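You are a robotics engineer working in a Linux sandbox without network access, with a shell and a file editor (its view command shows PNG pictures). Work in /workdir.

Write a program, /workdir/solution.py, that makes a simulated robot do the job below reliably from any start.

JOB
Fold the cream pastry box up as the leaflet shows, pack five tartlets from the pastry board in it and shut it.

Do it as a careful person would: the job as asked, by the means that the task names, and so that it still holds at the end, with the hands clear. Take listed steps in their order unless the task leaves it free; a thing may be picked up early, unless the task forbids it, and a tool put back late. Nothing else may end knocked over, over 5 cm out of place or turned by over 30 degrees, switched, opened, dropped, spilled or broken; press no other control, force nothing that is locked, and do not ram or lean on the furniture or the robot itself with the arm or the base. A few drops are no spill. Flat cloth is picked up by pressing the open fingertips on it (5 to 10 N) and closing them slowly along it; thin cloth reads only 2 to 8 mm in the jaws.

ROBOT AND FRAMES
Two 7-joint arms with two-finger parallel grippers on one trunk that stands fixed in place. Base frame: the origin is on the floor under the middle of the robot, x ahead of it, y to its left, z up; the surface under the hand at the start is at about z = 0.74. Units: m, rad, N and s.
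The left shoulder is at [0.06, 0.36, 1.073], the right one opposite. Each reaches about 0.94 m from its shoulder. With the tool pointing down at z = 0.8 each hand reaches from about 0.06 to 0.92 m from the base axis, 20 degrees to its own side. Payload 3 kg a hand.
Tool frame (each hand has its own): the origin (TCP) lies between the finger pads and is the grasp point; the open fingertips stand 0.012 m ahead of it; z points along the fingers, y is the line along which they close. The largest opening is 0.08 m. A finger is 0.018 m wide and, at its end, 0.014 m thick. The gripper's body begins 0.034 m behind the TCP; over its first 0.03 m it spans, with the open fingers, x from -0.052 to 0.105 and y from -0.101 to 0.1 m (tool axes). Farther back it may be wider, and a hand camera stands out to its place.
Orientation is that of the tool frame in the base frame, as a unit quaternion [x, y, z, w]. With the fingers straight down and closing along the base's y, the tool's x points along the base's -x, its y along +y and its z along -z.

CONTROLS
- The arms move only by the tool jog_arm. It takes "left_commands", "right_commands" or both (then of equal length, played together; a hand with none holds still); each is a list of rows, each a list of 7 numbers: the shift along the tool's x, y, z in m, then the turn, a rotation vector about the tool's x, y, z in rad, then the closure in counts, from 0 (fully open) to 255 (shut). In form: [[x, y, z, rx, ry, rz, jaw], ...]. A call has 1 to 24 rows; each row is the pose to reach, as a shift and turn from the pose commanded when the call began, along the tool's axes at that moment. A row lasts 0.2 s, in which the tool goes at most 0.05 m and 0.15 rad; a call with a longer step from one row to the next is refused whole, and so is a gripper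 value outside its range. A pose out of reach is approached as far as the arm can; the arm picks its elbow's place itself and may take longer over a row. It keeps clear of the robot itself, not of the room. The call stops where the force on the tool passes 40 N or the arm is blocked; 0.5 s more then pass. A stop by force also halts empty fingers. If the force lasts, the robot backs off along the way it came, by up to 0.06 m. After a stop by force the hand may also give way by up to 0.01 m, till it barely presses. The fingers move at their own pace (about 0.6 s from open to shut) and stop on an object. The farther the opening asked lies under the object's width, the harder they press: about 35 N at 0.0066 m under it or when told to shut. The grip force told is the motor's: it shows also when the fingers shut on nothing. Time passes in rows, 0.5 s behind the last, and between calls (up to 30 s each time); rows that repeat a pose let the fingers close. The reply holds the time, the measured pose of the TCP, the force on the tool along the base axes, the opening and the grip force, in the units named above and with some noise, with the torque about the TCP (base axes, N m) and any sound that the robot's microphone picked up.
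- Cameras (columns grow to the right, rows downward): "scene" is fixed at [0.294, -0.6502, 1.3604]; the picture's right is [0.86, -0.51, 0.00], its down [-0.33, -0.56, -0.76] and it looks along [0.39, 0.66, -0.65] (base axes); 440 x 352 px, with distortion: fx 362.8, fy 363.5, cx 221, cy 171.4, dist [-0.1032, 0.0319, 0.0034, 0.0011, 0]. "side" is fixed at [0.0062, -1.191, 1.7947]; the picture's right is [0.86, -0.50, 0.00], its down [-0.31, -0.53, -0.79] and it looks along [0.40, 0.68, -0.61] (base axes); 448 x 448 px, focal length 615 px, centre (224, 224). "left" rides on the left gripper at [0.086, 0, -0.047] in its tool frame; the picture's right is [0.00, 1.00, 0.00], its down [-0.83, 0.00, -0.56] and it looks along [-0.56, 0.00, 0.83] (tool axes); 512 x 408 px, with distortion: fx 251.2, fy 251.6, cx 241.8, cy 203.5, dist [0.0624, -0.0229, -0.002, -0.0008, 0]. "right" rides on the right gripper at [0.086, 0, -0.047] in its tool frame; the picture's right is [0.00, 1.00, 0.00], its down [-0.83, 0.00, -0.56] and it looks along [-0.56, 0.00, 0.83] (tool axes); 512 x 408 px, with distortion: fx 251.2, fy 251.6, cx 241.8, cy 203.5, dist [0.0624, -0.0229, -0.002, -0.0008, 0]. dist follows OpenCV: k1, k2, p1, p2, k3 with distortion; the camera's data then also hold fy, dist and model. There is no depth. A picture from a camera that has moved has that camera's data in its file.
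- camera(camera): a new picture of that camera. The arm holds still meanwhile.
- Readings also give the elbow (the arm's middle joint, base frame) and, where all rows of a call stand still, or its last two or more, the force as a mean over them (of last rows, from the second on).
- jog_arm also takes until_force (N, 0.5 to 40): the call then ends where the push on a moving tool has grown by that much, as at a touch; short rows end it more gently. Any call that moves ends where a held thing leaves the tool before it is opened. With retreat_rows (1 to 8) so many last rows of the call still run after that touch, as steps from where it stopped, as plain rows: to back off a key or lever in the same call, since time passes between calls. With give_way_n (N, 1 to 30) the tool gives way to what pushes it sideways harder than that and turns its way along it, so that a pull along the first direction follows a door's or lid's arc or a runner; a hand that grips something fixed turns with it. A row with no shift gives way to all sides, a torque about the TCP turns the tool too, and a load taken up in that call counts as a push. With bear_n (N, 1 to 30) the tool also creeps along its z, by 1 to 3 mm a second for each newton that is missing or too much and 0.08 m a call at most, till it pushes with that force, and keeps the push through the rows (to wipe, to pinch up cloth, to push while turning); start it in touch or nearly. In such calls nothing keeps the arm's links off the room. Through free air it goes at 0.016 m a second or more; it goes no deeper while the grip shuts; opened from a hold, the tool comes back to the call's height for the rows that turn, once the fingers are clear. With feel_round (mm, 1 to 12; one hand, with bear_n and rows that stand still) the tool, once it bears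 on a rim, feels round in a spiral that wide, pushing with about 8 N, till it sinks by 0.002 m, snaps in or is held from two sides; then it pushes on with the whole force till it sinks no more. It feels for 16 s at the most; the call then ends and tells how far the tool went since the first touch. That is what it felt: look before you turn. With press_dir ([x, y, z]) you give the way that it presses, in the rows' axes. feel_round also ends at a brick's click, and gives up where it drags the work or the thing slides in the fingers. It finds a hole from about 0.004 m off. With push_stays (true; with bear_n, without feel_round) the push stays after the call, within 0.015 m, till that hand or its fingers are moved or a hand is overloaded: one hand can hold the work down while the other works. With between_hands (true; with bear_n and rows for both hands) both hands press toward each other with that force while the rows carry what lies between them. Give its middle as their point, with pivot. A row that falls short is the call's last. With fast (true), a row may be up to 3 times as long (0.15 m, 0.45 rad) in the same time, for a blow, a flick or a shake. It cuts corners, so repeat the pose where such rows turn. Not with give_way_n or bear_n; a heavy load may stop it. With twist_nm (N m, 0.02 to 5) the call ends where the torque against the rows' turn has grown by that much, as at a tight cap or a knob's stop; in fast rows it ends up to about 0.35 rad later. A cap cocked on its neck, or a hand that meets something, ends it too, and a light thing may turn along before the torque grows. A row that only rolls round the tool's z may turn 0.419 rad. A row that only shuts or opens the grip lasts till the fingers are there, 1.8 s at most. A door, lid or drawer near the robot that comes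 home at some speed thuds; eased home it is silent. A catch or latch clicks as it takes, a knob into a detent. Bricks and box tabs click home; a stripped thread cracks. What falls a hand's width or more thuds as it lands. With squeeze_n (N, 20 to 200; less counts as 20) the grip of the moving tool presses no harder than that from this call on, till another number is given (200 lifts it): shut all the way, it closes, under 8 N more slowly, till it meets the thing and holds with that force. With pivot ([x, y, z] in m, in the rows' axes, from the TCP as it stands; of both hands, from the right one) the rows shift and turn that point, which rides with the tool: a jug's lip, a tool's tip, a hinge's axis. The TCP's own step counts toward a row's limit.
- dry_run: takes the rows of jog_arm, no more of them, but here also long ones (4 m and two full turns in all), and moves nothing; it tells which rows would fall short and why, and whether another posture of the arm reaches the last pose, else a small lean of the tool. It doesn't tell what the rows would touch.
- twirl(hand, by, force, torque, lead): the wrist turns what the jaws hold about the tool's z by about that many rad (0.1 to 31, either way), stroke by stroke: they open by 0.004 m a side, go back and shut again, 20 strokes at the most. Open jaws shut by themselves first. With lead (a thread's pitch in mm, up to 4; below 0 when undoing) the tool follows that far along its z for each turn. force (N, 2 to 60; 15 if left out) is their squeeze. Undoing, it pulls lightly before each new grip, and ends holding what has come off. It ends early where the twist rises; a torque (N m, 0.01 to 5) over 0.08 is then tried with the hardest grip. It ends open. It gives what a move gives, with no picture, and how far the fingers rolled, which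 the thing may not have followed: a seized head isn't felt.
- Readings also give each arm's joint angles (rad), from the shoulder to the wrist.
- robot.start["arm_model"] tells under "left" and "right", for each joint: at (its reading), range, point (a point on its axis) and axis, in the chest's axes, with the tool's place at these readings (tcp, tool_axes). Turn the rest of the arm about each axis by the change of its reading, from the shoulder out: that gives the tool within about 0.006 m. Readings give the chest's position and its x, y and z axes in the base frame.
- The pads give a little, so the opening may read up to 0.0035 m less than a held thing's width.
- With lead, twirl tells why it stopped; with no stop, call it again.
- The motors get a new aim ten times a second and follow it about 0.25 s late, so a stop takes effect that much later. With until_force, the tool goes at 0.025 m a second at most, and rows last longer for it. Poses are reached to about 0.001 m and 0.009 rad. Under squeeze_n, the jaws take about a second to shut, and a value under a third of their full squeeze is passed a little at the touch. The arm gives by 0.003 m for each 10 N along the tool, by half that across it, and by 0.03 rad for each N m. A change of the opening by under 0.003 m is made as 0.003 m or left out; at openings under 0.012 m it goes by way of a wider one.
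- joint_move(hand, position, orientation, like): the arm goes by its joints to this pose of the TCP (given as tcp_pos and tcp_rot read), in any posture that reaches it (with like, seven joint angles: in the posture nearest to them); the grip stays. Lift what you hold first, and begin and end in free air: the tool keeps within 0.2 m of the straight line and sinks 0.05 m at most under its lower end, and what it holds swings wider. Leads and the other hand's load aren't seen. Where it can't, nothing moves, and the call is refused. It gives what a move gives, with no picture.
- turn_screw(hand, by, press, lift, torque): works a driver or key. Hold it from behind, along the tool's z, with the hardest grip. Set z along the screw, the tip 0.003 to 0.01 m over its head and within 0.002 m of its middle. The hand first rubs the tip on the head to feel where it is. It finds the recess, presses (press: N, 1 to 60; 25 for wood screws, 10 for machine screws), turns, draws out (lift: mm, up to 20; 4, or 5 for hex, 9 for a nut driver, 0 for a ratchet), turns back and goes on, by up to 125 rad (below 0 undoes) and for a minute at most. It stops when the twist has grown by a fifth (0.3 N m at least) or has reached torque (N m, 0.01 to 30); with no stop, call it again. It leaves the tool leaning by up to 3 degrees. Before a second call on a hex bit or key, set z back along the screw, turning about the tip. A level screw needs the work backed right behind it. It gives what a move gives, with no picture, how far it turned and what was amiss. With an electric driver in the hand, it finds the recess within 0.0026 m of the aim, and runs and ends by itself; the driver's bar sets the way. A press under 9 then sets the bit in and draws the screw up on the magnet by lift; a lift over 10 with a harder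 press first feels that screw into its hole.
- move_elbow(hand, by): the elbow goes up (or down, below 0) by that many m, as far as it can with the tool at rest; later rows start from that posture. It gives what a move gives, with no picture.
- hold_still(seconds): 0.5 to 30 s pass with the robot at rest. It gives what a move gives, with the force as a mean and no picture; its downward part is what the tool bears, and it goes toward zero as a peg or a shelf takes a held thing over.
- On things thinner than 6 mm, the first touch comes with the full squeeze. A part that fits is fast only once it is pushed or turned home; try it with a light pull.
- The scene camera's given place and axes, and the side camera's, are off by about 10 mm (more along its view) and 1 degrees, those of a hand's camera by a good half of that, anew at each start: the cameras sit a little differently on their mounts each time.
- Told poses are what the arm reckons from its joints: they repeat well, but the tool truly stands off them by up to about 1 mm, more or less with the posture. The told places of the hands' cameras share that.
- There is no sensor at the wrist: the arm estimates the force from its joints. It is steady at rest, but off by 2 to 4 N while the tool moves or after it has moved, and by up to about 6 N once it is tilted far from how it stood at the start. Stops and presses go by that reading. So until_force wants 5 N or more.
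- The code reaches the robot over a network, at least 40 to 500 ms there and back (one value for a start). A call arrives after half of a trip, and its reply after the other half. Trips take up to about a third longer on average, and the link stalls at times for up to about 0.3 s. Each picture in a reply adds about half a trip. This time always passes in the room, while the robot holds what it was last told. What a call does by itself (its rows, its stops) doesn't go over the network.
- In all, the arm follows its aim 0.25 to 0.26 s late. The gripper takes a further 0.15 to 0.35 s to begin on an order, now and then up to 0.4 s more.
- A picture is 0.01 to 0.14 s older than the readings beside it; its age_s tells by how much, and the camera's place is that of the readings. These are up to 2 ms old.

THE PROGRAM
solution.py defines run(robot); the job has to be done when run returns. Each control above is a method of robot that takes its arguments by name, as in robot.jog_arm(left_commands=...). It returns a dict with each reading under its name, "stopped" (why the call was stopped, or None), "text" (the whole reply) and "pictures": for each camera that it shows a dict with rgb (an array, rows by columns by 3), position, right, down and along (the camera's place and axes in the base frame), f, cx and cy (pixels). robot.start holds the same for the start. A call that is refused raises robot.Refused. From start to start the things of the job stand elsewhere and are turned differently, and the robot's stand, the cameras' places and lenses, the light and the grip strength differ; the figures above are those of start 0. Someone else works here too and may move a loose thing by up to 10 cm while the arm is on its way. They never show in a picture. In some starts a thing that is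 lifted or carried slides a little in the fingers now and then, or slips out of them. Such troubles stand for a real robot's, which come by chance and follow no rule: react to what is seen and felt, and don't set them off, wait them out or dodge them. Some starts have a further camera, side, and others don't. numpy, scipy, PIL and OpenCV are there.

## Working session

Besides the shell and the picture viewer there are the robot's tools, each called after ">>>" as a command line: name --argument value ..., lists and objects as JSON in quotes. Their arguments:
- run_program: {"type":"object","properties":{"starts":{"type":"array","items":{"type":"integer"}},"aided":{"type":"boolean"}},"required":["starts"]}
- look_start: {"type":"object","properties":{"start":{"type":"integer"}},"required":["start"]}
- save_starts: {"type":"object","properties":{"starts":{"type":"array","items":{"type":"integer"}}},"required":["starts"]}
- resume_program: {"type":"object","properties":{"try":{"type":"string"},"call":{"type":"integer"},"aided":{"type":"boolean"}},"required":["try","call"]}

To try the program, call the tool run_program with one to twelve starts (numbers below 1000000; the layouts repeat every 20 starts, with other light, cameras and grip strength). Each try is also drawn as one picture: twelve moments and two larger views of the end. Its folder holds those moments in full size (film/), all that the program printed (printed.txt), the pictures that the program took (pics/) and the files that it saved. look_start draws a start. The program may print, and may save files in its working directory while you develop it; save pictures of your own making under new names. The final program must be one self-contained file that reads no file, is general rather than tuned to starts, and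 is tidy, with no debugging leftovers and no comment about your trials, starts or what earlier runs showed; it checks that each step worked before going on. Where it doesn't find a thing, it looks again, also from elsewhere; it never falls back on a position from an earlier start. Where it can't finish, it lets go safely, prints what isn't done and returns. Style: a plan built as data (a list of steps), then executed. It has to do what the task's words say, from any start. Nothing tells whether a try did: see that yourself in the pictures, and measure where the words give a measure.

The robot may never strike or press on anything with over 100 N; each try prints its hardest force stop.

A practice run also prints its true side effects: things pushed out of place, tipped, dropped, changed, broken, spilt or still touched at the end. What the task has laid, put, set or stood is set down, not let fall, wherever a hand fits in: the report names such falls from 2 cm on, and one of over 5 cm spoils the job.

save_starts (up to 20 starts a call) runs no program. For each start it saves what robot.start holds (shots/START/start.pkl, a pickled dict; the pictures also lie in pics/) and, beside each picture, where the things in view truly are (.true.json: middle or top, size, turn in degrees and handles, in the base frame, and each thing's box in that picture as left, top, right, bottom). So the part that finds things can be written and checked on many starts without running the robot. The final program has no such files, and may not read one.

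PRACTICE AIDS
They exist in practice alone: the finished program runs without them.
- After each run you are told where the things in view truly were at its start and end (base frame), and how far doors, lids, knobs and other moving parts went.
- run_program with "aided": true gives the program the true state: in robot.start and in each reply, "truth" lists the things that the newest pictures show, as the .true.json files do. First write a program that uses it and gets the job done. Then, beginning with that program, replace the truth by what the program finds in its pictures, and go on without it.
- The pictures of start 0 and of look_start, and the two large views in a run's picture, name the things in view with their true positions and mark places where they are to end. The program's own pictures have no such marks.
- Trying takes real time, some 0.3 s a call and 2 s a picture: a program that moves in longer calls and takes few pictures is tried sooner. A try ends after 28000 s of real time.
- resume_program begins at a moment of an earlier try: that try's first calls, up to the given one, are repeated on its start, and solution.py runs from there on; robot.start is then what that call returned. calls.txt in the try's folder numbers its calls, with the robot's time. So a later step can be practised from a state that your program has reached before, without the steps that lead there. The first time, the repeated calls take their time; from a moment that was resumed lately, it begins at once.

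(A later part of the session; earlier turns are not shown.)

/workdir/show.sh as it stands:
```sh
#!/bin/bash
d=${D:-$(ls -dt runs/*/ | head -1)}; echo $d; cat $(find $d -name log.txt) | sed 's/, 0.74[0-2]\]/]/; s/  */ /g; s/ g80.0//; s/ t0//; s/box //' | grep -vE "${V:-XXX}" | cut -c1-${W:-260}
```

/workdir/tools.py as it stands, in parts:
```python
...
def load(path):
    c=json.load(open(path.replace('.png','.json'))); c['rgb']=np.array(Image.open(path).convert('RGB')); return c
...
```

```bash
cd /workdir; cat sim.py; cat t1.py; cat kin.py
```

```text
"""My own rough model of the card blank and two floating hands, with the robot's API."""
import numpy as np, mujoco, pickle, cv2
from scipy.spatial.transform import Rotation as Rot
import kin
T=1.5
def sx(poly,s): return [(s*x,y) for x,y in poly]
PAN={}  # name: parent, pivot, axis, polygons, crease length
def R_(x0,x1,y0,y1): return [(x0,y0),(x1,y0),(x1,y1),(x0,y1)]
PAN['box']=(None,(0,0),None,[R_(-96.5,96.5,-65.3,74),R_(-96.5,96.5,-74,-69.7),R_(-96.5,-72,-69.7,-65.3),R_(72,96.5,-69.7,-65.3),R_(-35,35,-69.7,-65.3)],0)
for s,n in((1,'right'),(-1,'left')):
    PAN[n+' side']=('box',(s*96.5,0),(0,-s,0),[sx(R_(96.5,144.5,-71,71),s)],142)
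    PAN[n+' front ear']=(n+' side',(s*121,-71),(-1,0,0),[sx([(99.5,-71),(99.5,-130),(133,-130),(143,-112),(143,-71)],s)],44)
    PAN[n+' back ear']=(n+' side',(s*121,71),(1,0,0),[sx([(99.5,71),(99.5,125.5),(133,125.5),(143,107),(143,71)],s)],44)
PAN['front wall']=('box',(0,-74),(-1,0,0),[R_(-98,98,-122,-74)],193)
PAN['wall top']=('front wall',(0,-122),(-1,0,0),[R_(-94,94,-129,-122)],188)
PAN['inner wall']=('wall top',(0,-129),(-1,0,0),[[(-94,-129),(94,-129),(89,-175),(-89,-175)],R_(37,70,-177.3,-175),R_(-70,-37,-177.3,-175)],188)
PAN['back wall']=('box',(0,74),(1,0,0),[R_(-96.5,96.5,74,122)],193)
PAN['lid']=('back wall',(0,122),(1,0,0),[R_(-92,92,122,260)],184)
PAN['lid flap']=('lid',(0,260),(1,0,0),[[(-86,260),(86,260),(75,300),(-75,300)]],172)
for s,n in((1,'right'),(-1,'left')):
    PAN[n+' lid wing']=('lid',(s*92,191),(0,-s,0),[sx([(92,128),(105,134),(117,146),(132,173),(132,238),(92,252)],s)],125)
def f(v): return ' '.join(f'{a:.6f}' for a in np.ravel(v))
def build(mu_pad=1.0,edge=0.40):
    assets=[]
    def body(n):
        par,piv,ax,polys,L=PAN[n]; piv=np.array(piv,float)
        pp=np.array(PAN[par][1]) if par else 0
        s=f'<body name="{n}" pos="{f([*((piv-pp)/1000),0])}">'+(f'<joint name="{n}" axis="{f(ax)}" damping="{L*4e-5}" armature="2e-5" frictionloss="{L*7e-5}"/>' if par else '<freejoint name="box"/>')
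        for i,p in enumerate(polys):
            p=np.array(p,float)-piv; com='class="card"'
            if len(p)==4 and len(set(p[:,0]))==2 and len(set(p[:,1]))==2:
                s+=f'<geom name="{n}.{i}" {com} type="box" pos="{f([*p.mean(0)/1000,0])}" size="{f([*np.ptp(p,axis=0)/2000,T/1000])}"/>'
            else:
                assets.append(f'<mesh name="{n}{i}" vertex="{f([[x/1000,y/1000,z/1000] for x,y in p for z in(-T,T)])}"/>'); s+=f'<geom name="{n}.{i}" {com} type="mesh" mesh="{n}{i}"/>'
        return s+''.join(body(c) for c in PAN if PAN[c][0]==n)+'</body>'
    blank=body('box')
    v=[]
    for s in(1,-1):
        for y in(1,14): v+=[(s*6.7,y,12.1),(s*8.1,y,11.7),(s*8.7,y,10.3)]
        v+=[(s*10.5,26,-25),(s*10.5,26,-36),(s*10.5,11,-25),(s*10.5,11,-36),(s*8.7,8,-7)]
    assets.append(f'<mesh name="fin" vertex="{f(np.array(v)/1000)}"/>')
    v=[(sx_*x,sy*y,z) for sx_ in(1,-1) for sy in(1,-1) for x,y,z in((17,93,-34),(24,101,-42),(28,101,-70),(28,96,-110),(20,88,-122))]
    assets.append(f'<mesh name="hand" vertex="{f(np.array(v)/1000)}"/>')
    hands='';act=''
    for h in('left','right'):
        fin=''
        for k,q in(('a','1 0 0 0'),('b','0 0 0 1')):
            fin+=f'''<body name="{h}_{k}" quat="{q}" gravcomp="1"><inertial pos="0 0 0" mass="0.05" diaginertia="1e-5 1e-5 1e-5"/><joint name="{h}_{k}" type="slide" axis="0 1 0" range="0 0.04" armature="0.2" damping="60"/>
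            <geom name="{h} finger{k}" class="rob" type="mesh" mesh="fin" friction="{mu_pad}" rgba=".8 .8 .8 1"/><geom name="{h} pad{k}" class="pad" type="box" size=".0085 .004 .0085" pos="0 .0055 .0034"/>'''
            for i,(x,z,hz) in enumerate(((.0055,.009,.003),(-.0055,.009,.003),(.0055,-.0021,.0035),(-.0055,-.0021,.0035))):
                fin+=f'<geom name="{h} pad{k}{i}" class="pad" type="box" size=".003 .002 {hz}" pos="{x} .002 {z}"/>'
            fin+='</body>'
        hands+=f'''<body name="{h}_ref" mocap="true"><site name="{h}_ref"/></body><body name="{h}" gravcomp="1"><joint name="{h}" type="free"/><inertial pos="0 0 0" mass="2" diaginertia=".02 .02 .02"/><site name="{h}"/>
        <geom name="{h} body" class="rob" type="mesh" mesh="hand"/><geom name="{h} block" class="rob" type="box" pos="-.039 0 -.058" size=".013 .017 .017" rgba=".15 .15 .15 1"/>
        <geom name="{h} cam" class="rob" type="box" pos=".089 0 -.064" size=".013 .014 .013" euler="0 -34 0" rgba=".15 .15 .15 1"/><geom name="{h} stalk" class="rob" type="capsule" fromto=".08 0 -.07 .028 0 -.09" size=".006" rgba=".15 .15 .15 1"/>
        <geom name="{h} wrist" class="rob" type="cylinder" pos="0 0 -.18" size=".045 .07"/>{fin}</body>'''
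        for i in range(6):
            g=np.eye(6)[i]; act+=f'<position site="{h}" refsite="{h}_ref" gear="{f(g)}" kp="{2500 if i<3 else 33}" kv="{130 if i<3 else 1.5}"/>'
    for h in('left','right'): act+=f'<position name="{h}_j" joint="{h}_a" kp="10000" forcerange="-70 70"/>'
    eq=''.join(f'<joint joint1="{h}_a" joint2="{h}_b" solref="0.003 1" solimp="0.99 0.999 0.001"/>' for h in('left','right'))
    ex=''.join(f'<exclude body1="{h}_a" body2="{h}_b"/>' for h in('left','right'))
    return f'''<mujoco><option timestep="0.001" integrator="implicitfast" cone="elliptic" impratio="10"/>
    <default><geom solref="0.005 1" solimp="0.97 0.999 0.0005"/><default class="card"><geom density="170" friction="0.5" rgba=".85 .75 .55 1"/></default><default class="rob"><geom friction="0.3" rgba=".9 .9 .95 1" mass="0"/></default><default class="pad"><geom friction="{mu_pad}" rgba=".2 .2 .2 1" mass="0"/></default></default>
    <asset>{''.join(assets)}</asset><worldbody><geom name="table" type="box" pos="{edge+.4} 0 .72" size=".4 .9 .02" friction="0.05" rgba=".45 .35 .25 1"/>{blank}{hands}</worldbody><equality>{eq}</equality><contact>{ex}</contact><actuator>{act}</actuator></mujoco>'''
class Refused(Exception): pass
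class Sim:
    Refused=Refused
    def __init__(s,xy=(0.60,-0.17),yaw=180,mu=1.0,tau=1.2,hard=0.0,keep=0.65,edge=0.4,snap=None,rests=None,fast=False):
        s.m=mujoco.MjModel.from_xml_string(build(mu,edge)); s.d=mujoco.MjData(s.m); m,d=s.m,s.d
        s.names=[n for n in PAN if n!='box']; s.jid=np.array([m.joint(n).id for n in s.names]); s.qa=m.jnt_qposadr[s.jid]
        s.ty=np.array([PAN[n][4]*tau/1000 for n in s.names]); s.keepf=keep; s.y0=np.radians(12)
        s.hi=np.full(len(s.names),s.y0); s.lo=-s.hi; s.rest=s.hi*0
        d.joint('box').qpos[:]=[*xy,0.7415,*Rot.from_euler('z',yaw,degrees=True).as_quat(scalar_first=True)]
        s.fast=fast; s.hard=hard
        sh=lambda n:''.join(w[0] for w in n.split()).upper() if ' ' in n else n
        for i,n in enumerate(s.names):
            v=(rests or {}); s.rest[i]=d.qpos[s.qa[i]]=np.radians(v.get(sh(n),v.get(sh(n)[1:],0)))
        s.hi=np.maximum(s.hi,s.rest/keep+s.y0)
        s.cmd={};s.q={};s.jaw={};s.jawnow={}
        for h,y in(('left',0.3),('right',-0.25)):
            s.cmd[h]=(np.array([0.55,y,1.02]),np.diag([-1.,1,-1])); s.jaw[h]=s.jawnow[h]=0.04
            d.joint(h).qpos[:]=[*s.cmd[h][0],0,0,1,0]; d.joint(h+'_a').qpos=d.joint(h+'_b').qpos=0.04
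            s.q[h]=kin.ik(h,*s.cmd[h])[0]
        s.film=[];s.touch={};s.warn=[]
        if snap:
            z=pickle.load(open(snap,'rb')); d.qpos[:]=z.pop('qpos'); d.time=z.pop('time'); s.__dict__.update(z)
        for h in s.cmd: s.aim(h,*s.cmd[h])
        s.steps(50); s.start=s.reply()
    def save(s,fn): pickle.dump(dict(qpos=s.d.qpos.copy(),time=s.d.time,hi=s.hi,lo=s.lo,rest=s.rest,cmd=s.cmd,q=s.q,jaw=s.jaw,jawnow=s.jawnow),open(fn,'wb'))
    def aim(s,h,p,R):
        i=s.m.body(h+'_ref').mocapid[0]; s.d.mocap_pos[i]=p; s.d.mocap_quat[i]=Rot.from_matrix(R).as_quat(scalar_first=True)
    def relax(s,dt):
        th=s.d.qpos[s.qa]; r=s.rest; y=s.y0
        goal=np.sign(th)*s.keepf*np.maximum(0,abs(th)-y); g=r.copy()
        up=th>r+y; dn=th<r-y
        g=np.where(up,np.maximum(r,np.where(th>0,goal,th-y)),np.where(dn,np.minimum(r,np.where(th<0,goal,th+y)),r))
        s.rest=r+(g-r)*(1-np.exp(-dt/2.0)); s.hi=np.maximum(s.hi,th); s.lo=np.minimum(s.lo,th)
        s.m.jnt_stiffness[s.jid]=s.ty/np.maximum(y,np.maximum(s.hi-s.rest,np.where(s.rest>0,0,s.rest-s.lo)))*(1+s.hard*np.maximum(0,abs(th)-y)); s.m.qpos_spring[s.qa]=s.rest
    def steps(s,n,speed=1):
        m,d=s.m,s.d
        for _ in range(n//5):
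            s.relax(0.005*speed)
            for k,h in enumerate(('left','right')):
                s.jawnow[h]+=np.clip(s.jaw[h]-s.jawnow[h],-0.00033,0.00033); d.ctrl[12+k]=s.jawnow[h]
            mujoco.mj_step(m,d,5)
    def contacts(s):
        m,d=s.m,s.d; F=np.zeros(6); acc={}
        for i in range(d.ncon):
            a,b=(m.geom(g).name.split('.')[0].rstrip('0123') for g in d.contact.geom[i])
            isr=lambda n:n.split()[-1] in('fingera','fingerb','pada','padb','body','block','cam','stalk','wrist')
            if isr(a) or isr(b):
                mujoco.mj_contactForce(m,d,i,F); k=f'{a}|{b}' if isr(a) else f'{b}|{a}'; acc[k]=acc.get(k,0)+F[0]
        for k,v in acc.items():
            if v>0.2: s.touch[k]=max(s.touch.get(k,0),v)
    def force(s,h):
        return (s.d.site(h).xpos-s.d.site(h+'_ref').xpos)*2500
    def jog_arm(s,left_commands=None,right_commands=None,**kw):
        rows={h:r for h,r in(('left',left_commands),('right',right_commands)) if r}
        base=dict(s.cmd); n=len(next(iter(rows.values()))); stopped=None; assert n<=24
        for i in range(n):
            seg={}
            for h,r in rows.items():
                r=np.array(r[i]); p0,R0=s.cmd[h]; p=base[h][0]+base[h][1]@r[:3]; R=base[h][1]@Rot.from_rotvec(r[3:6]).as_matrix()
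                rv=Rot.from_matrix(R0.T@R).as_rotvec()
                if np.linalg.norm(p-p0)>0.0501 or np.linalg.norm(rv)>0.1501: raise Refused(f'row {i}')
                seg[h]=(p0,p,R0,rv); s.cmd[h]=(p,R); s.jaw[h]=0.04*(1-r[6]/255) if r[6]<254.5 else -0.0055
                if s.fast: continue
                s.q[h],e=kin.ik(h,p,R,s.q[h],it=40)
                if e>0.002: s.warn.append(f'{h} REACH {e*1000:.0f} q={np.round(s.q[h],2)}')
                z,nm=kin.lowest(h,s.q[h])
                if z<0.76 and nm[:2] not in('ha','bl','ca'): s.warn.append(f'{h} LOW {nm} {z:.3f}')
            c=(1,) if s.fast else kin.clearance(s.q['left'],s.q['right'])
            if c[0]<0.008: s.warn.append(f'CLEAR {c[0]*1000:.0f} {c[1]} {c[2]}')
            for k in range(1,11):
                for h,(p0,p,R0,rv) in seg.items(): s.aim(h,p0+(p-p0)*k/10,R0@Rot.from_rotvec(rv*k/10).as_matrix())
                s.steps(20)
                if k%5==0: s.contacts()
            s.film.append(s.d.qpos.copy())
            for h in s.cmd:
                if np.linalg.norm(s.force(h))>40: s.warn.append(f'{h} FORCE {np.linalg.norm(s.force(h)):.0f} row {i}')
        s.steps(500); s.contacts(); s.film.append(s.d.qpos.copy())
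        return s.reply()
    def joint_move(s,hand,position,orientation,like):
        h=hand; s.cmd[h]=(np.array(position),Rot.from_quat(orientation).as_matrix()); s.q[h]=kin.ik(h,*s.cmd[h],like)[0]
        s.d.joint(h).qpos[:]=[*position,orientation[3],*orientation[:3]]; s.aim(h,*s.cmd[h]); s.steps(50); return s.reply()
    def hold_still(s,seconds): s.steps(600,seconds/0.6); return s.reply()
    def reply(s):
        d=s.d; r=dict(time_s=round(d.time,1),stopped=None,pictures={})
        for h in s.cmd:
            r[h+'_tcp_pos']=np.round(d.site(h).xpos,4).tolist(); r[h+'_tcp_rot']=Rot.from_matrix(d.site(h).xmat.reshape(3,3)).as_quat().tolist()
            r[h+'_ft_force']=r[h+'_mean force']=np.round(s.force(h),1).tolist(); r[h+'_finger_gap']=2*d.joint(h+'_a').qpos[0]; r[h+'_joint angles']=s.q[h].tolist(); r[h+'_gripper_force']=round(abs(d.actuator(h+'_j').force[0])/2,1)
        B=d.body('box').xmat.reshape(3,3)
        r['truth']=[dict(name='cream pastry box',centre=np.round(d.body('box').xpos,3).tolist(),yaw=round(float(np.degrees(np.arctan2(B[1,0],B[0,0]))),1),tilt=round(float(np.degrees(np.arccos(min(1,B[2,2]))))))]
        r['truth']+=[dict(name='cream pastry box '+n,pivot=d.body(n).xpos.tolist(),centre=d.body(n).xipos.tolist(),now=float(np.degrees(d.qpos[a]))) for n,a in zip(s.names,s.qa)]
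        w=s.warn; w=w if len(w)<3 else [w[0],f'..{len(w)}..',min(w,key=lambda t:int(t.split()[1]) if t.startswith('CLEAR') else 99),w[-1]]
        r['text']='\n'.join(w+['{'+', '.join(f"{k.replace('left ','L.',1) if k.startswith('left') else k.replace('right ','R.',1)} {v:.0f}" for k,v in s.touch.items())+'}']); s.warn=[]; s.touch={}
        return r
    def render(s,qpos=None,eye=(0.3,-0.25,0.3),at=None,W=320,H=240,fov=38):
        m=s.m; d=mujoco.MjData(m); d.qpos[:]=s.d.qpos if qpos is None else qpos; mujoco.mj_forward(m,d)
        b=d.body('box'); yaw=np.arctan2(b.xmat[3],b.xmat[0]); B=Rot.from_euler('z',yaw).as_matrix()
        at=b.xpos+B@np.array((0,0,0.04) if at is None else at); e=at+B@np.array(eye)
        z=(at-e)/np.linalg.norm(at-e); x=np.cross(z,[0,1e-3,1]); x/=np.linalg.norm(x); y=np.cross(z,x); fo=H/2/np.tan(np.radians(fov/2))
        U,V=np.meshgrid(np.arange(W)-W/2,np.arange(H)-H/2); D=z+U[...,None]/fo*x+V[...,None]/fo*y; n=W*H
        gid=np.zeros(n,np.int32); dist=np.zeros(n); nor=np.zeros(3*n)
        mujoco.mj_multiRay(m,d,e,D.ravel(),None,1,-1,gid,dist,nor,n,5.0)
        N=nor.reshape(H,W,3); G=gid.reshape(H,W); sh=0.55+0.3*np.abs(N@z)+0.2*(N@np.array([0.3,0.5,0.8]))
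        im=np.where(G[...,None]>=0,m.geom_rgba[G,:3]*sh[...,None],0.6)
        Bd=m.geom_bodyid[G]; im[1:][(Bd[1:]!=Bd[:-1])]*=0.5; im[:,1:][(Bd[:,1:]!=Bd[:,:-1])]*=0.5
        return (np.clip(im,0,1)*255).astype(np.uint8)
    def sheet(s,fn,n=12,cols=4,span=None,**kw):
        a,b=span or (0,len(s.film)); idx=np.linspace(a,b-1,n).astype(int)
        ims=[cv2.putText(s.render(s.film[i],**kw),str(i),(3,14),0,0.5,(255,255,255)) for i in idx]
        cv2.imwrite(fn,np.vstack([np.hstack(ims[i:i+cols]) for i in range(0,n,cols)])[...,::-1])
import time,sys,re
STATE=None
exec(open('lib0.py').read())
def log(*a):
    t=' '.join(str(x) for x in a); t=re.sub(r'e\[[^\]]*\] [\d.]+ ','',t); t=t.replace(', 0.741]',']').replace('  ',' ')
    print(t[:300])
from sim import Sim
import os
arg=sys.argv[2] if len(sys.argv)>2 else ''
rests={k:float(v) for k,v in(a.split('=') for a in arg.split())} if '=' in arg else None
robot=Sim((rests or {}).get('X',0.60)*np.array([1,0])+[0,(rests or {}).get('Y',-0.203)],180,edge=0.415,snap=arg if 'pkl' in arg else None,rests=rests)
exec(open(sys.argv[1]).read())
if 'pkl' not in arg:
    for h in HANDS: robot.start=robot.joint_move(h,PARK[h][0],Rot.from_matrix(frame(-Z,x=[0,1 if h=='left' else -1,0])).as_quat(),PARK[h][1])
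STATE=dict(t=robot.start['time_s'],p={h:robot.cmd[h][0] for h in HANDS},R={h:robot.cmd[h][1] for h in HANDS},jaw={h:jawof(2*robot.jaw[h]) for h in HANDS})
t=time.time(); run(robot); robot.sheet('tmp/a.png',**globals().get('VIEW',dict(eye=(0.35,-0.35,0.25))))
"""Offline arm model (panda DH, left arm mirrored) with capsule clearance."""
import numpy as np
from scipy.spatial.transform import Rotation as Rot
LO=np.array([-2.862,-1.728,-2.862,0.5,-2.862,-0.576,-3.648]);HI=np.array([2.862,1.728,2.862,3.037,2.862,3.124,2.077])
M=np.diag([1.,-1,1])
def _T(a,d,al,th):
    ca,sa,c,s=np.cos(al),np.sin(al),np.cos(th),np.sin(th)
    return np.array([[c,-s,0,a],[s*ca,c*ca,-sa,-d*sa],[s*sa,c*sa,ca,d*ca],[0,0,0,1]])
h=np.pi/2
DH=[(0,0,0),(0,0,-h),(0,.316,h),(.0825,0,h),(-.0825,.384,-h),(0,0,h),(.088,0,h)]
SG=np.array([1,1,1,-1,1,-1,1.]);OF=np.array([0,0,0,0,0,np.pi,np.pi/4])
def chain(q):
    T=np.eye(4);T[:3,3]=[.06,-.36,1.073];out=[]
    for (a,d,al),t in zip(DH,q*SG+OF):
        T=T@_T(a,d,al,t);out.append(T)
    out.append(T@_T(0,.207,0,-np.pi/4+np.pi))
    return out
def mir(hand,p,R):
    return (p,R) if hand=='right' else (M@p,M@R@M)
def fk(hand,q):
    T=chain(np.array(q))[-1];return mir(hand,T[:3,3],T[:3,:3])
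HOME=np.array([0.25,0.1,0.1,2.08,0,0.96,0.37])
def ik(hand,p,R,q0=None,it=200,pull=0.02):
    p,R=mir(hand,np.array(p,float),R)
    if q0 is None:
        q=HOME.copy(); az=np.arctan2(p[1]+.36,p[0]-.06); q[0]=az*0.75;q[2]=az*0.25
        cam=np.arctan2(R[1,0],R[0,0]); q[6]=(az-(cam-np.pi)+3.9)%(2*np.pi)-3.9
    else: q=np.array(q0,float)
    for i in range(it):
        C=chain(q);T=C[-1]
        e=np.r_[p-T[:3,3],0.3*Rot.from_matrix(R@T[:3,:3].T).as_rotvec()]
        if np.linalg.norm(e)<2e-5:break
        J=np.array([np.r_[np.cross(c[:3,2],T[:3,3]-c[:3,3]),0.3*c[:3,2]]*s for c,s in zip(C[:7],SG)]).T
        n=np.linalg.norm(e);e=e*min(1,0.05/n)
        q=np.clip(q+J.T@np.linalg.solve(J@J.T+2e-4*np.eye(6),e),LO,HI)
    return q,np.linalg.norm(e)
CAPS=[(2,(0,0,-.22),(0,0,-.07),.06),(3,(0,0,-.06),(0,0,.06),.06),(4,(0,0,-.31),(0,0,-.21),.06),(4,(0,.08,-.2),(0,.08,-.06),.03),(4,(0,.075,0),(0,.08,0),.05),
 (5,(0,0,-.07),(0,0,.01),.05),(5,(.088,0,0),(0,0,0),.048),(6,(0,0,-.04),(0,0,.065),.046),(7,(0,.06,-.125),(0,-.06,-.125),.03),
 (7,(0,.08,-.06),(0,-.08,-.06),.028),(7,(0,.08,-.085),(0,-.08,-.085),.028),(7,(-.035,0,-.058),(-.035,0,-.06),.024),(7,(.09,0,-.064),(.03,0,-.09),.018),(7,(0,0,-.03),(0,0,0),.016)]
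NAMES=['upper','elbow','fore','bar','barend','l6','l6b','l7','btn','hand','hand2','block','cam','fing']
def caps(hand,q):
    C=chain(np.array(q));A=[];B=[]
    for i,a,b,r in CAPS:
        T=C[i];A.append(T[:3,:3]@a+T[:3,3]);B.append(T[:3,:3]@b+T[:3,3])
    A,B=np.array(A),np.array(B)
    if hand=='left':A=A@M;B=B@M
    return A,B,np.array([c[3] for c in CAPS])
def clearance(ql,qr,skip_fing=True):
    t=np.linspace(0,1,9)[None,:,None]
    A,B,r=caps('left',ql);P=A[:,None]+(B-A)[:,None]*t
    A,B,r2=caps('right',qr);Q=A[:,None]+(B-A)[:,None]*t
    D=np.linalg.norm(P[:,None,:,None]-Q[None,:,None,:],axis=-1).min((2,3))-r[:,None]-r2[None]
    if skip_fing:D[-1,-1]=1
    i,j=np.unravel_index(D.argmin(),D.shape);return D[i,j],NAMES[i],NAMES[j]
def lowest(hand,q):
    A,B,r=caps(hand,q);z=(np.minimum(A[:,2],B[:,2])-r)[:-1];return z.min(),NAMES[z.argmin()]
if __name__=='__main__':
    print(fk('right',[0.265,0.101,0.098,2.086,-0.012,0.956,0.37]));print(fk('left',[-0.021,-0.161,-0.003,2.239,-0.002,1.065,-0.024]))
    print(fk('right',[0.304,1.162,0.159,0.391,0.063,2.084,0.421]))
def swivel(q):
    C=chain(np.array(q));S=C[0][:3,3];W=C[5][:3,3];E=C[3][:3,3];n=(W-S)/np.linalg.norm(W-S)
    up=np.array([0,0,1.])-n*n[2];up/=np.linalg.norm(up);e=E-S
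    return np.degrees(np.arctan2(e@np.cross(n,up),e@up))
def ik_sw(hand,p,R,sw,q=None):
    q=ik(hand,p,R,q)[0]
    for k in range(200):
        d=sw-swivel(q)
        if abs(d)<0.3: break
        C=chain(q);T=C[-1];J=np.array([np.r_[np.cross(c[:3,2],T[:3,3]-c[:3,3]),c[:3,2]]*s for c,s in zip(C[:7],SG)]).T
        n=np.linalg.svd(J)[2][-1];g=(swivel(q+1e-4*n)-swivel(q))/1e-4
        q=ik(hand,p,R,q+n*np.clip(d/g,-.05,.05))[0]
    return q
def margin(q): return float(np.minimum(q-LO,HI-q).min())
def postures(hand,p,R,n=40,seed=0):
    """distinct IK solutions sorted by swivel"""
    rng=np.random.default_rng(seed); out={}
    for k in range(n):
        q0=np.array([rng.uniform(-1.8,1.8),rng.uniform(0.2,1.4),rng.uniform(-1.8,1.8),2.2,rng.uniform(-1.5,1.5),1.0,rng.uniform(-3,1.5)])
        q,e=ik(hand,p,R,q0,it=120)
        if e<1e-3 and q[1]>0:
            key=(round(swivel(q)/15),abs(q[4])>2)
            if key not in out or margin(q)>margin(out[key]): out[key]=q
    return [out[k] for k in sorted(out)]
```

View /workdir/start0/pics/000_scene.png

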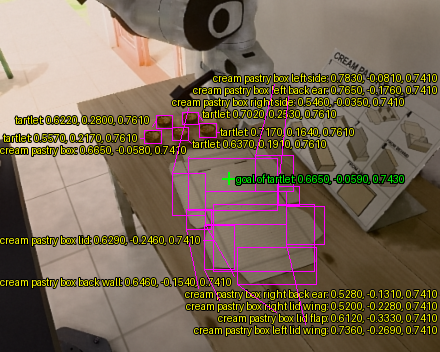

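```bash
cd /workdir; cat tools.py; D=runs/043_start0/ W=330 ./show.sh | tail -5; python3 - <<'E'
import json,glob
t=json.load(open(sorted(glob.glob('shots/0/pics/*side*.true.json') or glob.glob('shots/0/pics/*.true.json'))[0]))
for x in t['things']:
    if 'cream pastry box ' not in x['name'] or 'lid' in x['name']: print(x)
E
ls shots/0/pics shots/1/pics tmp
```

```text
import json, numpy as np, cv2
from PIL import Image, ImageDraw
def load(path):
    c=json.load(open(path.replace('.png','.json'))); c['rgb']=np.array(Image.open(path).convert('RGB')); return c
def project(c,P):
    P=np.asarray(P,float)-np.array(c['position']); x=P@np.array(c['right']); y=P@np.array(c['down']); z=P@np.array(c['along'])
    x=x/z;y=y/z
    k1,k2,p1,p2,k3=c.get('dist',[0]*5); r=x*x+y*y; g=1+k1*r+k2*r*r+k3*r**3
    u=x*g+2*p1*x*y+p2*(r+2*x*x); v=y*g+p1*(r+2*y*y)+2*p2*x*y
    return np.stack([c['f']*u+c['cx'],c.get('fy',c['f'])*v+c['cy']],-1)
def rect(c,o,ex,ey,xr,yr,res):
    X,Y=np.meshgrid(np.arange(xr[0],xr[1],res),np.arange(yr[1],yr[0],-res))
    P=np.array(o)+X[...,None]*np.array(ex)+Y[...,None]*np.array(ey)
    uv=project(c,P).astype(np.float32)
    return cv2.remap(c['rgb'],uv[...,0],uv[...,1],cv2.INTER_CUBIC)
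def grid(a,xr,yr,res,step=20):
    im=Image.fromarray(a); d=ImageDraw.Draw(im); k=1/res/1000
    for x in range(int(np.ceil(xr[0]*1000/step))*step,int(xr[1]*1000),step):
        u=(x-xr[0]*1000)*k; d.line([(u,0),(u,im.height)],fill=(0,0,255) if x==0 else (120,160,255)); d.text((u+2,2),str(x),fill=(255,0,0))
    for y in range(int(np.ceil(yr[0]*1000/step))*step,int(yr[1]*1000),step):
        v=(yr[1]*1000-y)*k; d.line([(0,v),(im.width,v)],fill=(0,0,255) if y==0 else (120,160,255)); d.text((2,v+2),str(y),fill=(255,0,0))
    return np.array(im)
[275.7] press42 l: e[ 0.6 -1. 9.2] 0.4 F[-4.8 4.8 19. ] g79.8 | [0.525, -0.134] -177.0 FW=91 IW=92 LBE=80 LS=90 RFE=91 RS=89 WT=88
.0001, 1.0]];stops so far: 1, the hardest at 40 N
[277.7] off l: e[ 0.3 -0.6 -1. ] 0.6 F[-0.1 -0.1 0.6] | [0.525, -0.134] -177.0 FW=89 IW=91 LBE=80 LS=90 RFE=90 RS=89 WT=88
[279.7] l: e[ 0.9 -1. 0.3] 0.6 F[-0.4 1. 0.3] | [0.525, -0.134] -177.0 FW=89 IW=91 LBE=80 LS=90 RFE=90 RS=89 WT=88
[281.3] still L [-0.3, 0.97, 0.51] R [0.6, 0.92, 0.45] [0.525, -0.134] -177.0 FW=89 IW=91 LBE=80 LS=90 RFE=90 RS=89 WT=88
{'name': 'cream pastry box', 'centre': [0.665, -0.058, 0.741], 'size': [0.193, 0.148, 0.003], 'yaw': 169.0, 'tilt': 0, 'foot_top_z': [0.74, 0.743], 'box': [177, 209, 262, 256]}
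{'name': 'tartlet', 'centre': [0.637, 0.191, 0.761], 'size': [0.05, 0.05, 0.018], 'yaw': -83.0, 'tilt': 0, 'foot_top_z': [0.752, 0.77], 'box': [160, 177, 177, 191]}
{'name': 'tartlet', 'centre': [0.717, 0.164, 0.761], 'size': [0.05, 0.05, 0.018], 'yaw': -58.0, 'tilt': 0, 'foot_top_z': [0.752, 0.77], 'box': [188, 174, 205, 187]}
{'name': 'tartlet', 'centre': [0.557, 0.217, 0.761], 'size': [0.05, 0.05, 0.018], 'yaw': -108.0, 'tilt': 0, 'foot_top_z': [0.752, 0.77], 'box': [131, 180, 148, 194]}
{'name': 'tartlet', 'centre': [0.702, 0.253, 0.761], 'size': [0.05, 0.05, 0.018], 'yaw': -8.0, 'tilt': 0, 'foot_top_z': [0.752, 0.77], 'box': [170, 162, 186, 174]}
{'name': 'tartlet', 'centre': [0.622, 0.28, 0.761], 'size': [0.05, 0.05, 0.018], 'yaw': -33.0, 'tilt': 0, 'foot_top_z': [0.752, 0.77], 'box': [143, 164, 159, 178]}
{'name': 'cream pastry box right lid wing', 'centre': [0.52, -0.228, 0.741], 'handles': [[0.504, -0.236, 0.741]], 'moves': 'turns', 'axis': [0.19, 0.98, 0.0], 'pivot': [0.538, -0.228, 0.741], 'now': 0.0, 'shut_open': [90.0, 0.0], 'box': [191, 269, 217, 303]}
{'name': 'cream pastry box lid', 'centre': [0.629, -0.246, 0.741], 'moves': 'turns', 'axis': [-0.98, 0.19, 0.0], 'pivot': [0.642, -0.178, 0.741], 'now': 0.0, 'shut_open': [90.0, 0.0], 'box': [200, 252, 289, 305]}
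{'name': 'cream pastry box lid flap', 'centre': [0.612, -0.333, 0.741], 'handles': [[0.61, -0.345, 0.741]], 'moves': 'turns', 'axis': [-0.98, 0.19, 0.0], 'pivot': [0.616, -0.313, 0.741], 'now': 0.0, 'shut_open': [90.0, 0.0], 'box': [220, 287, 289, 315]}
{'name': 'cream pastry box left lid wing', 'centre': [0.736, -0.269, 0.741], 'handles': [[0.748, -0.283, 0.741]], 'moves': 'turns', 'axis': [-0.19, -0.98, 0.0], 'pivot': [0.719, -0.263, 0.741], 'now': 0.0, 'shut_open': [90.0, 0.0], 'box': [268, 253, 300, 284]}
shots/0/pics:
000_left.json
000_left.png
000_left.true.json
000_right.json
000_right.png
000_right.true.json
000_scene.json
000_scene.png
000_scene.true.json
000_side.json
000_side.png
000_side.true.json

shots/1/pics:
000_left.json
000_left.png
000_left.true.json
000_right.json
000_right.png
000_right.true.json
000_scene.json
000_scene.png
000_scene.true.json
000_side.json
000_side.png
000_side.true.json

tmp:
a.png
b.png
e_sides_ears.py
ears.pkl
front.pkl
frontup.pkl
lay.py
lidup.pkl
m.txt
ops_old.py
ops_ramp.py
ov.py
r.txt
rolled.pkl
s0_left.png
s0_right.png
s0_scene.png
s0_side.png
scenes.png
sides.pkl
tray.pkl
tucked.pkl
wings.pkl
```

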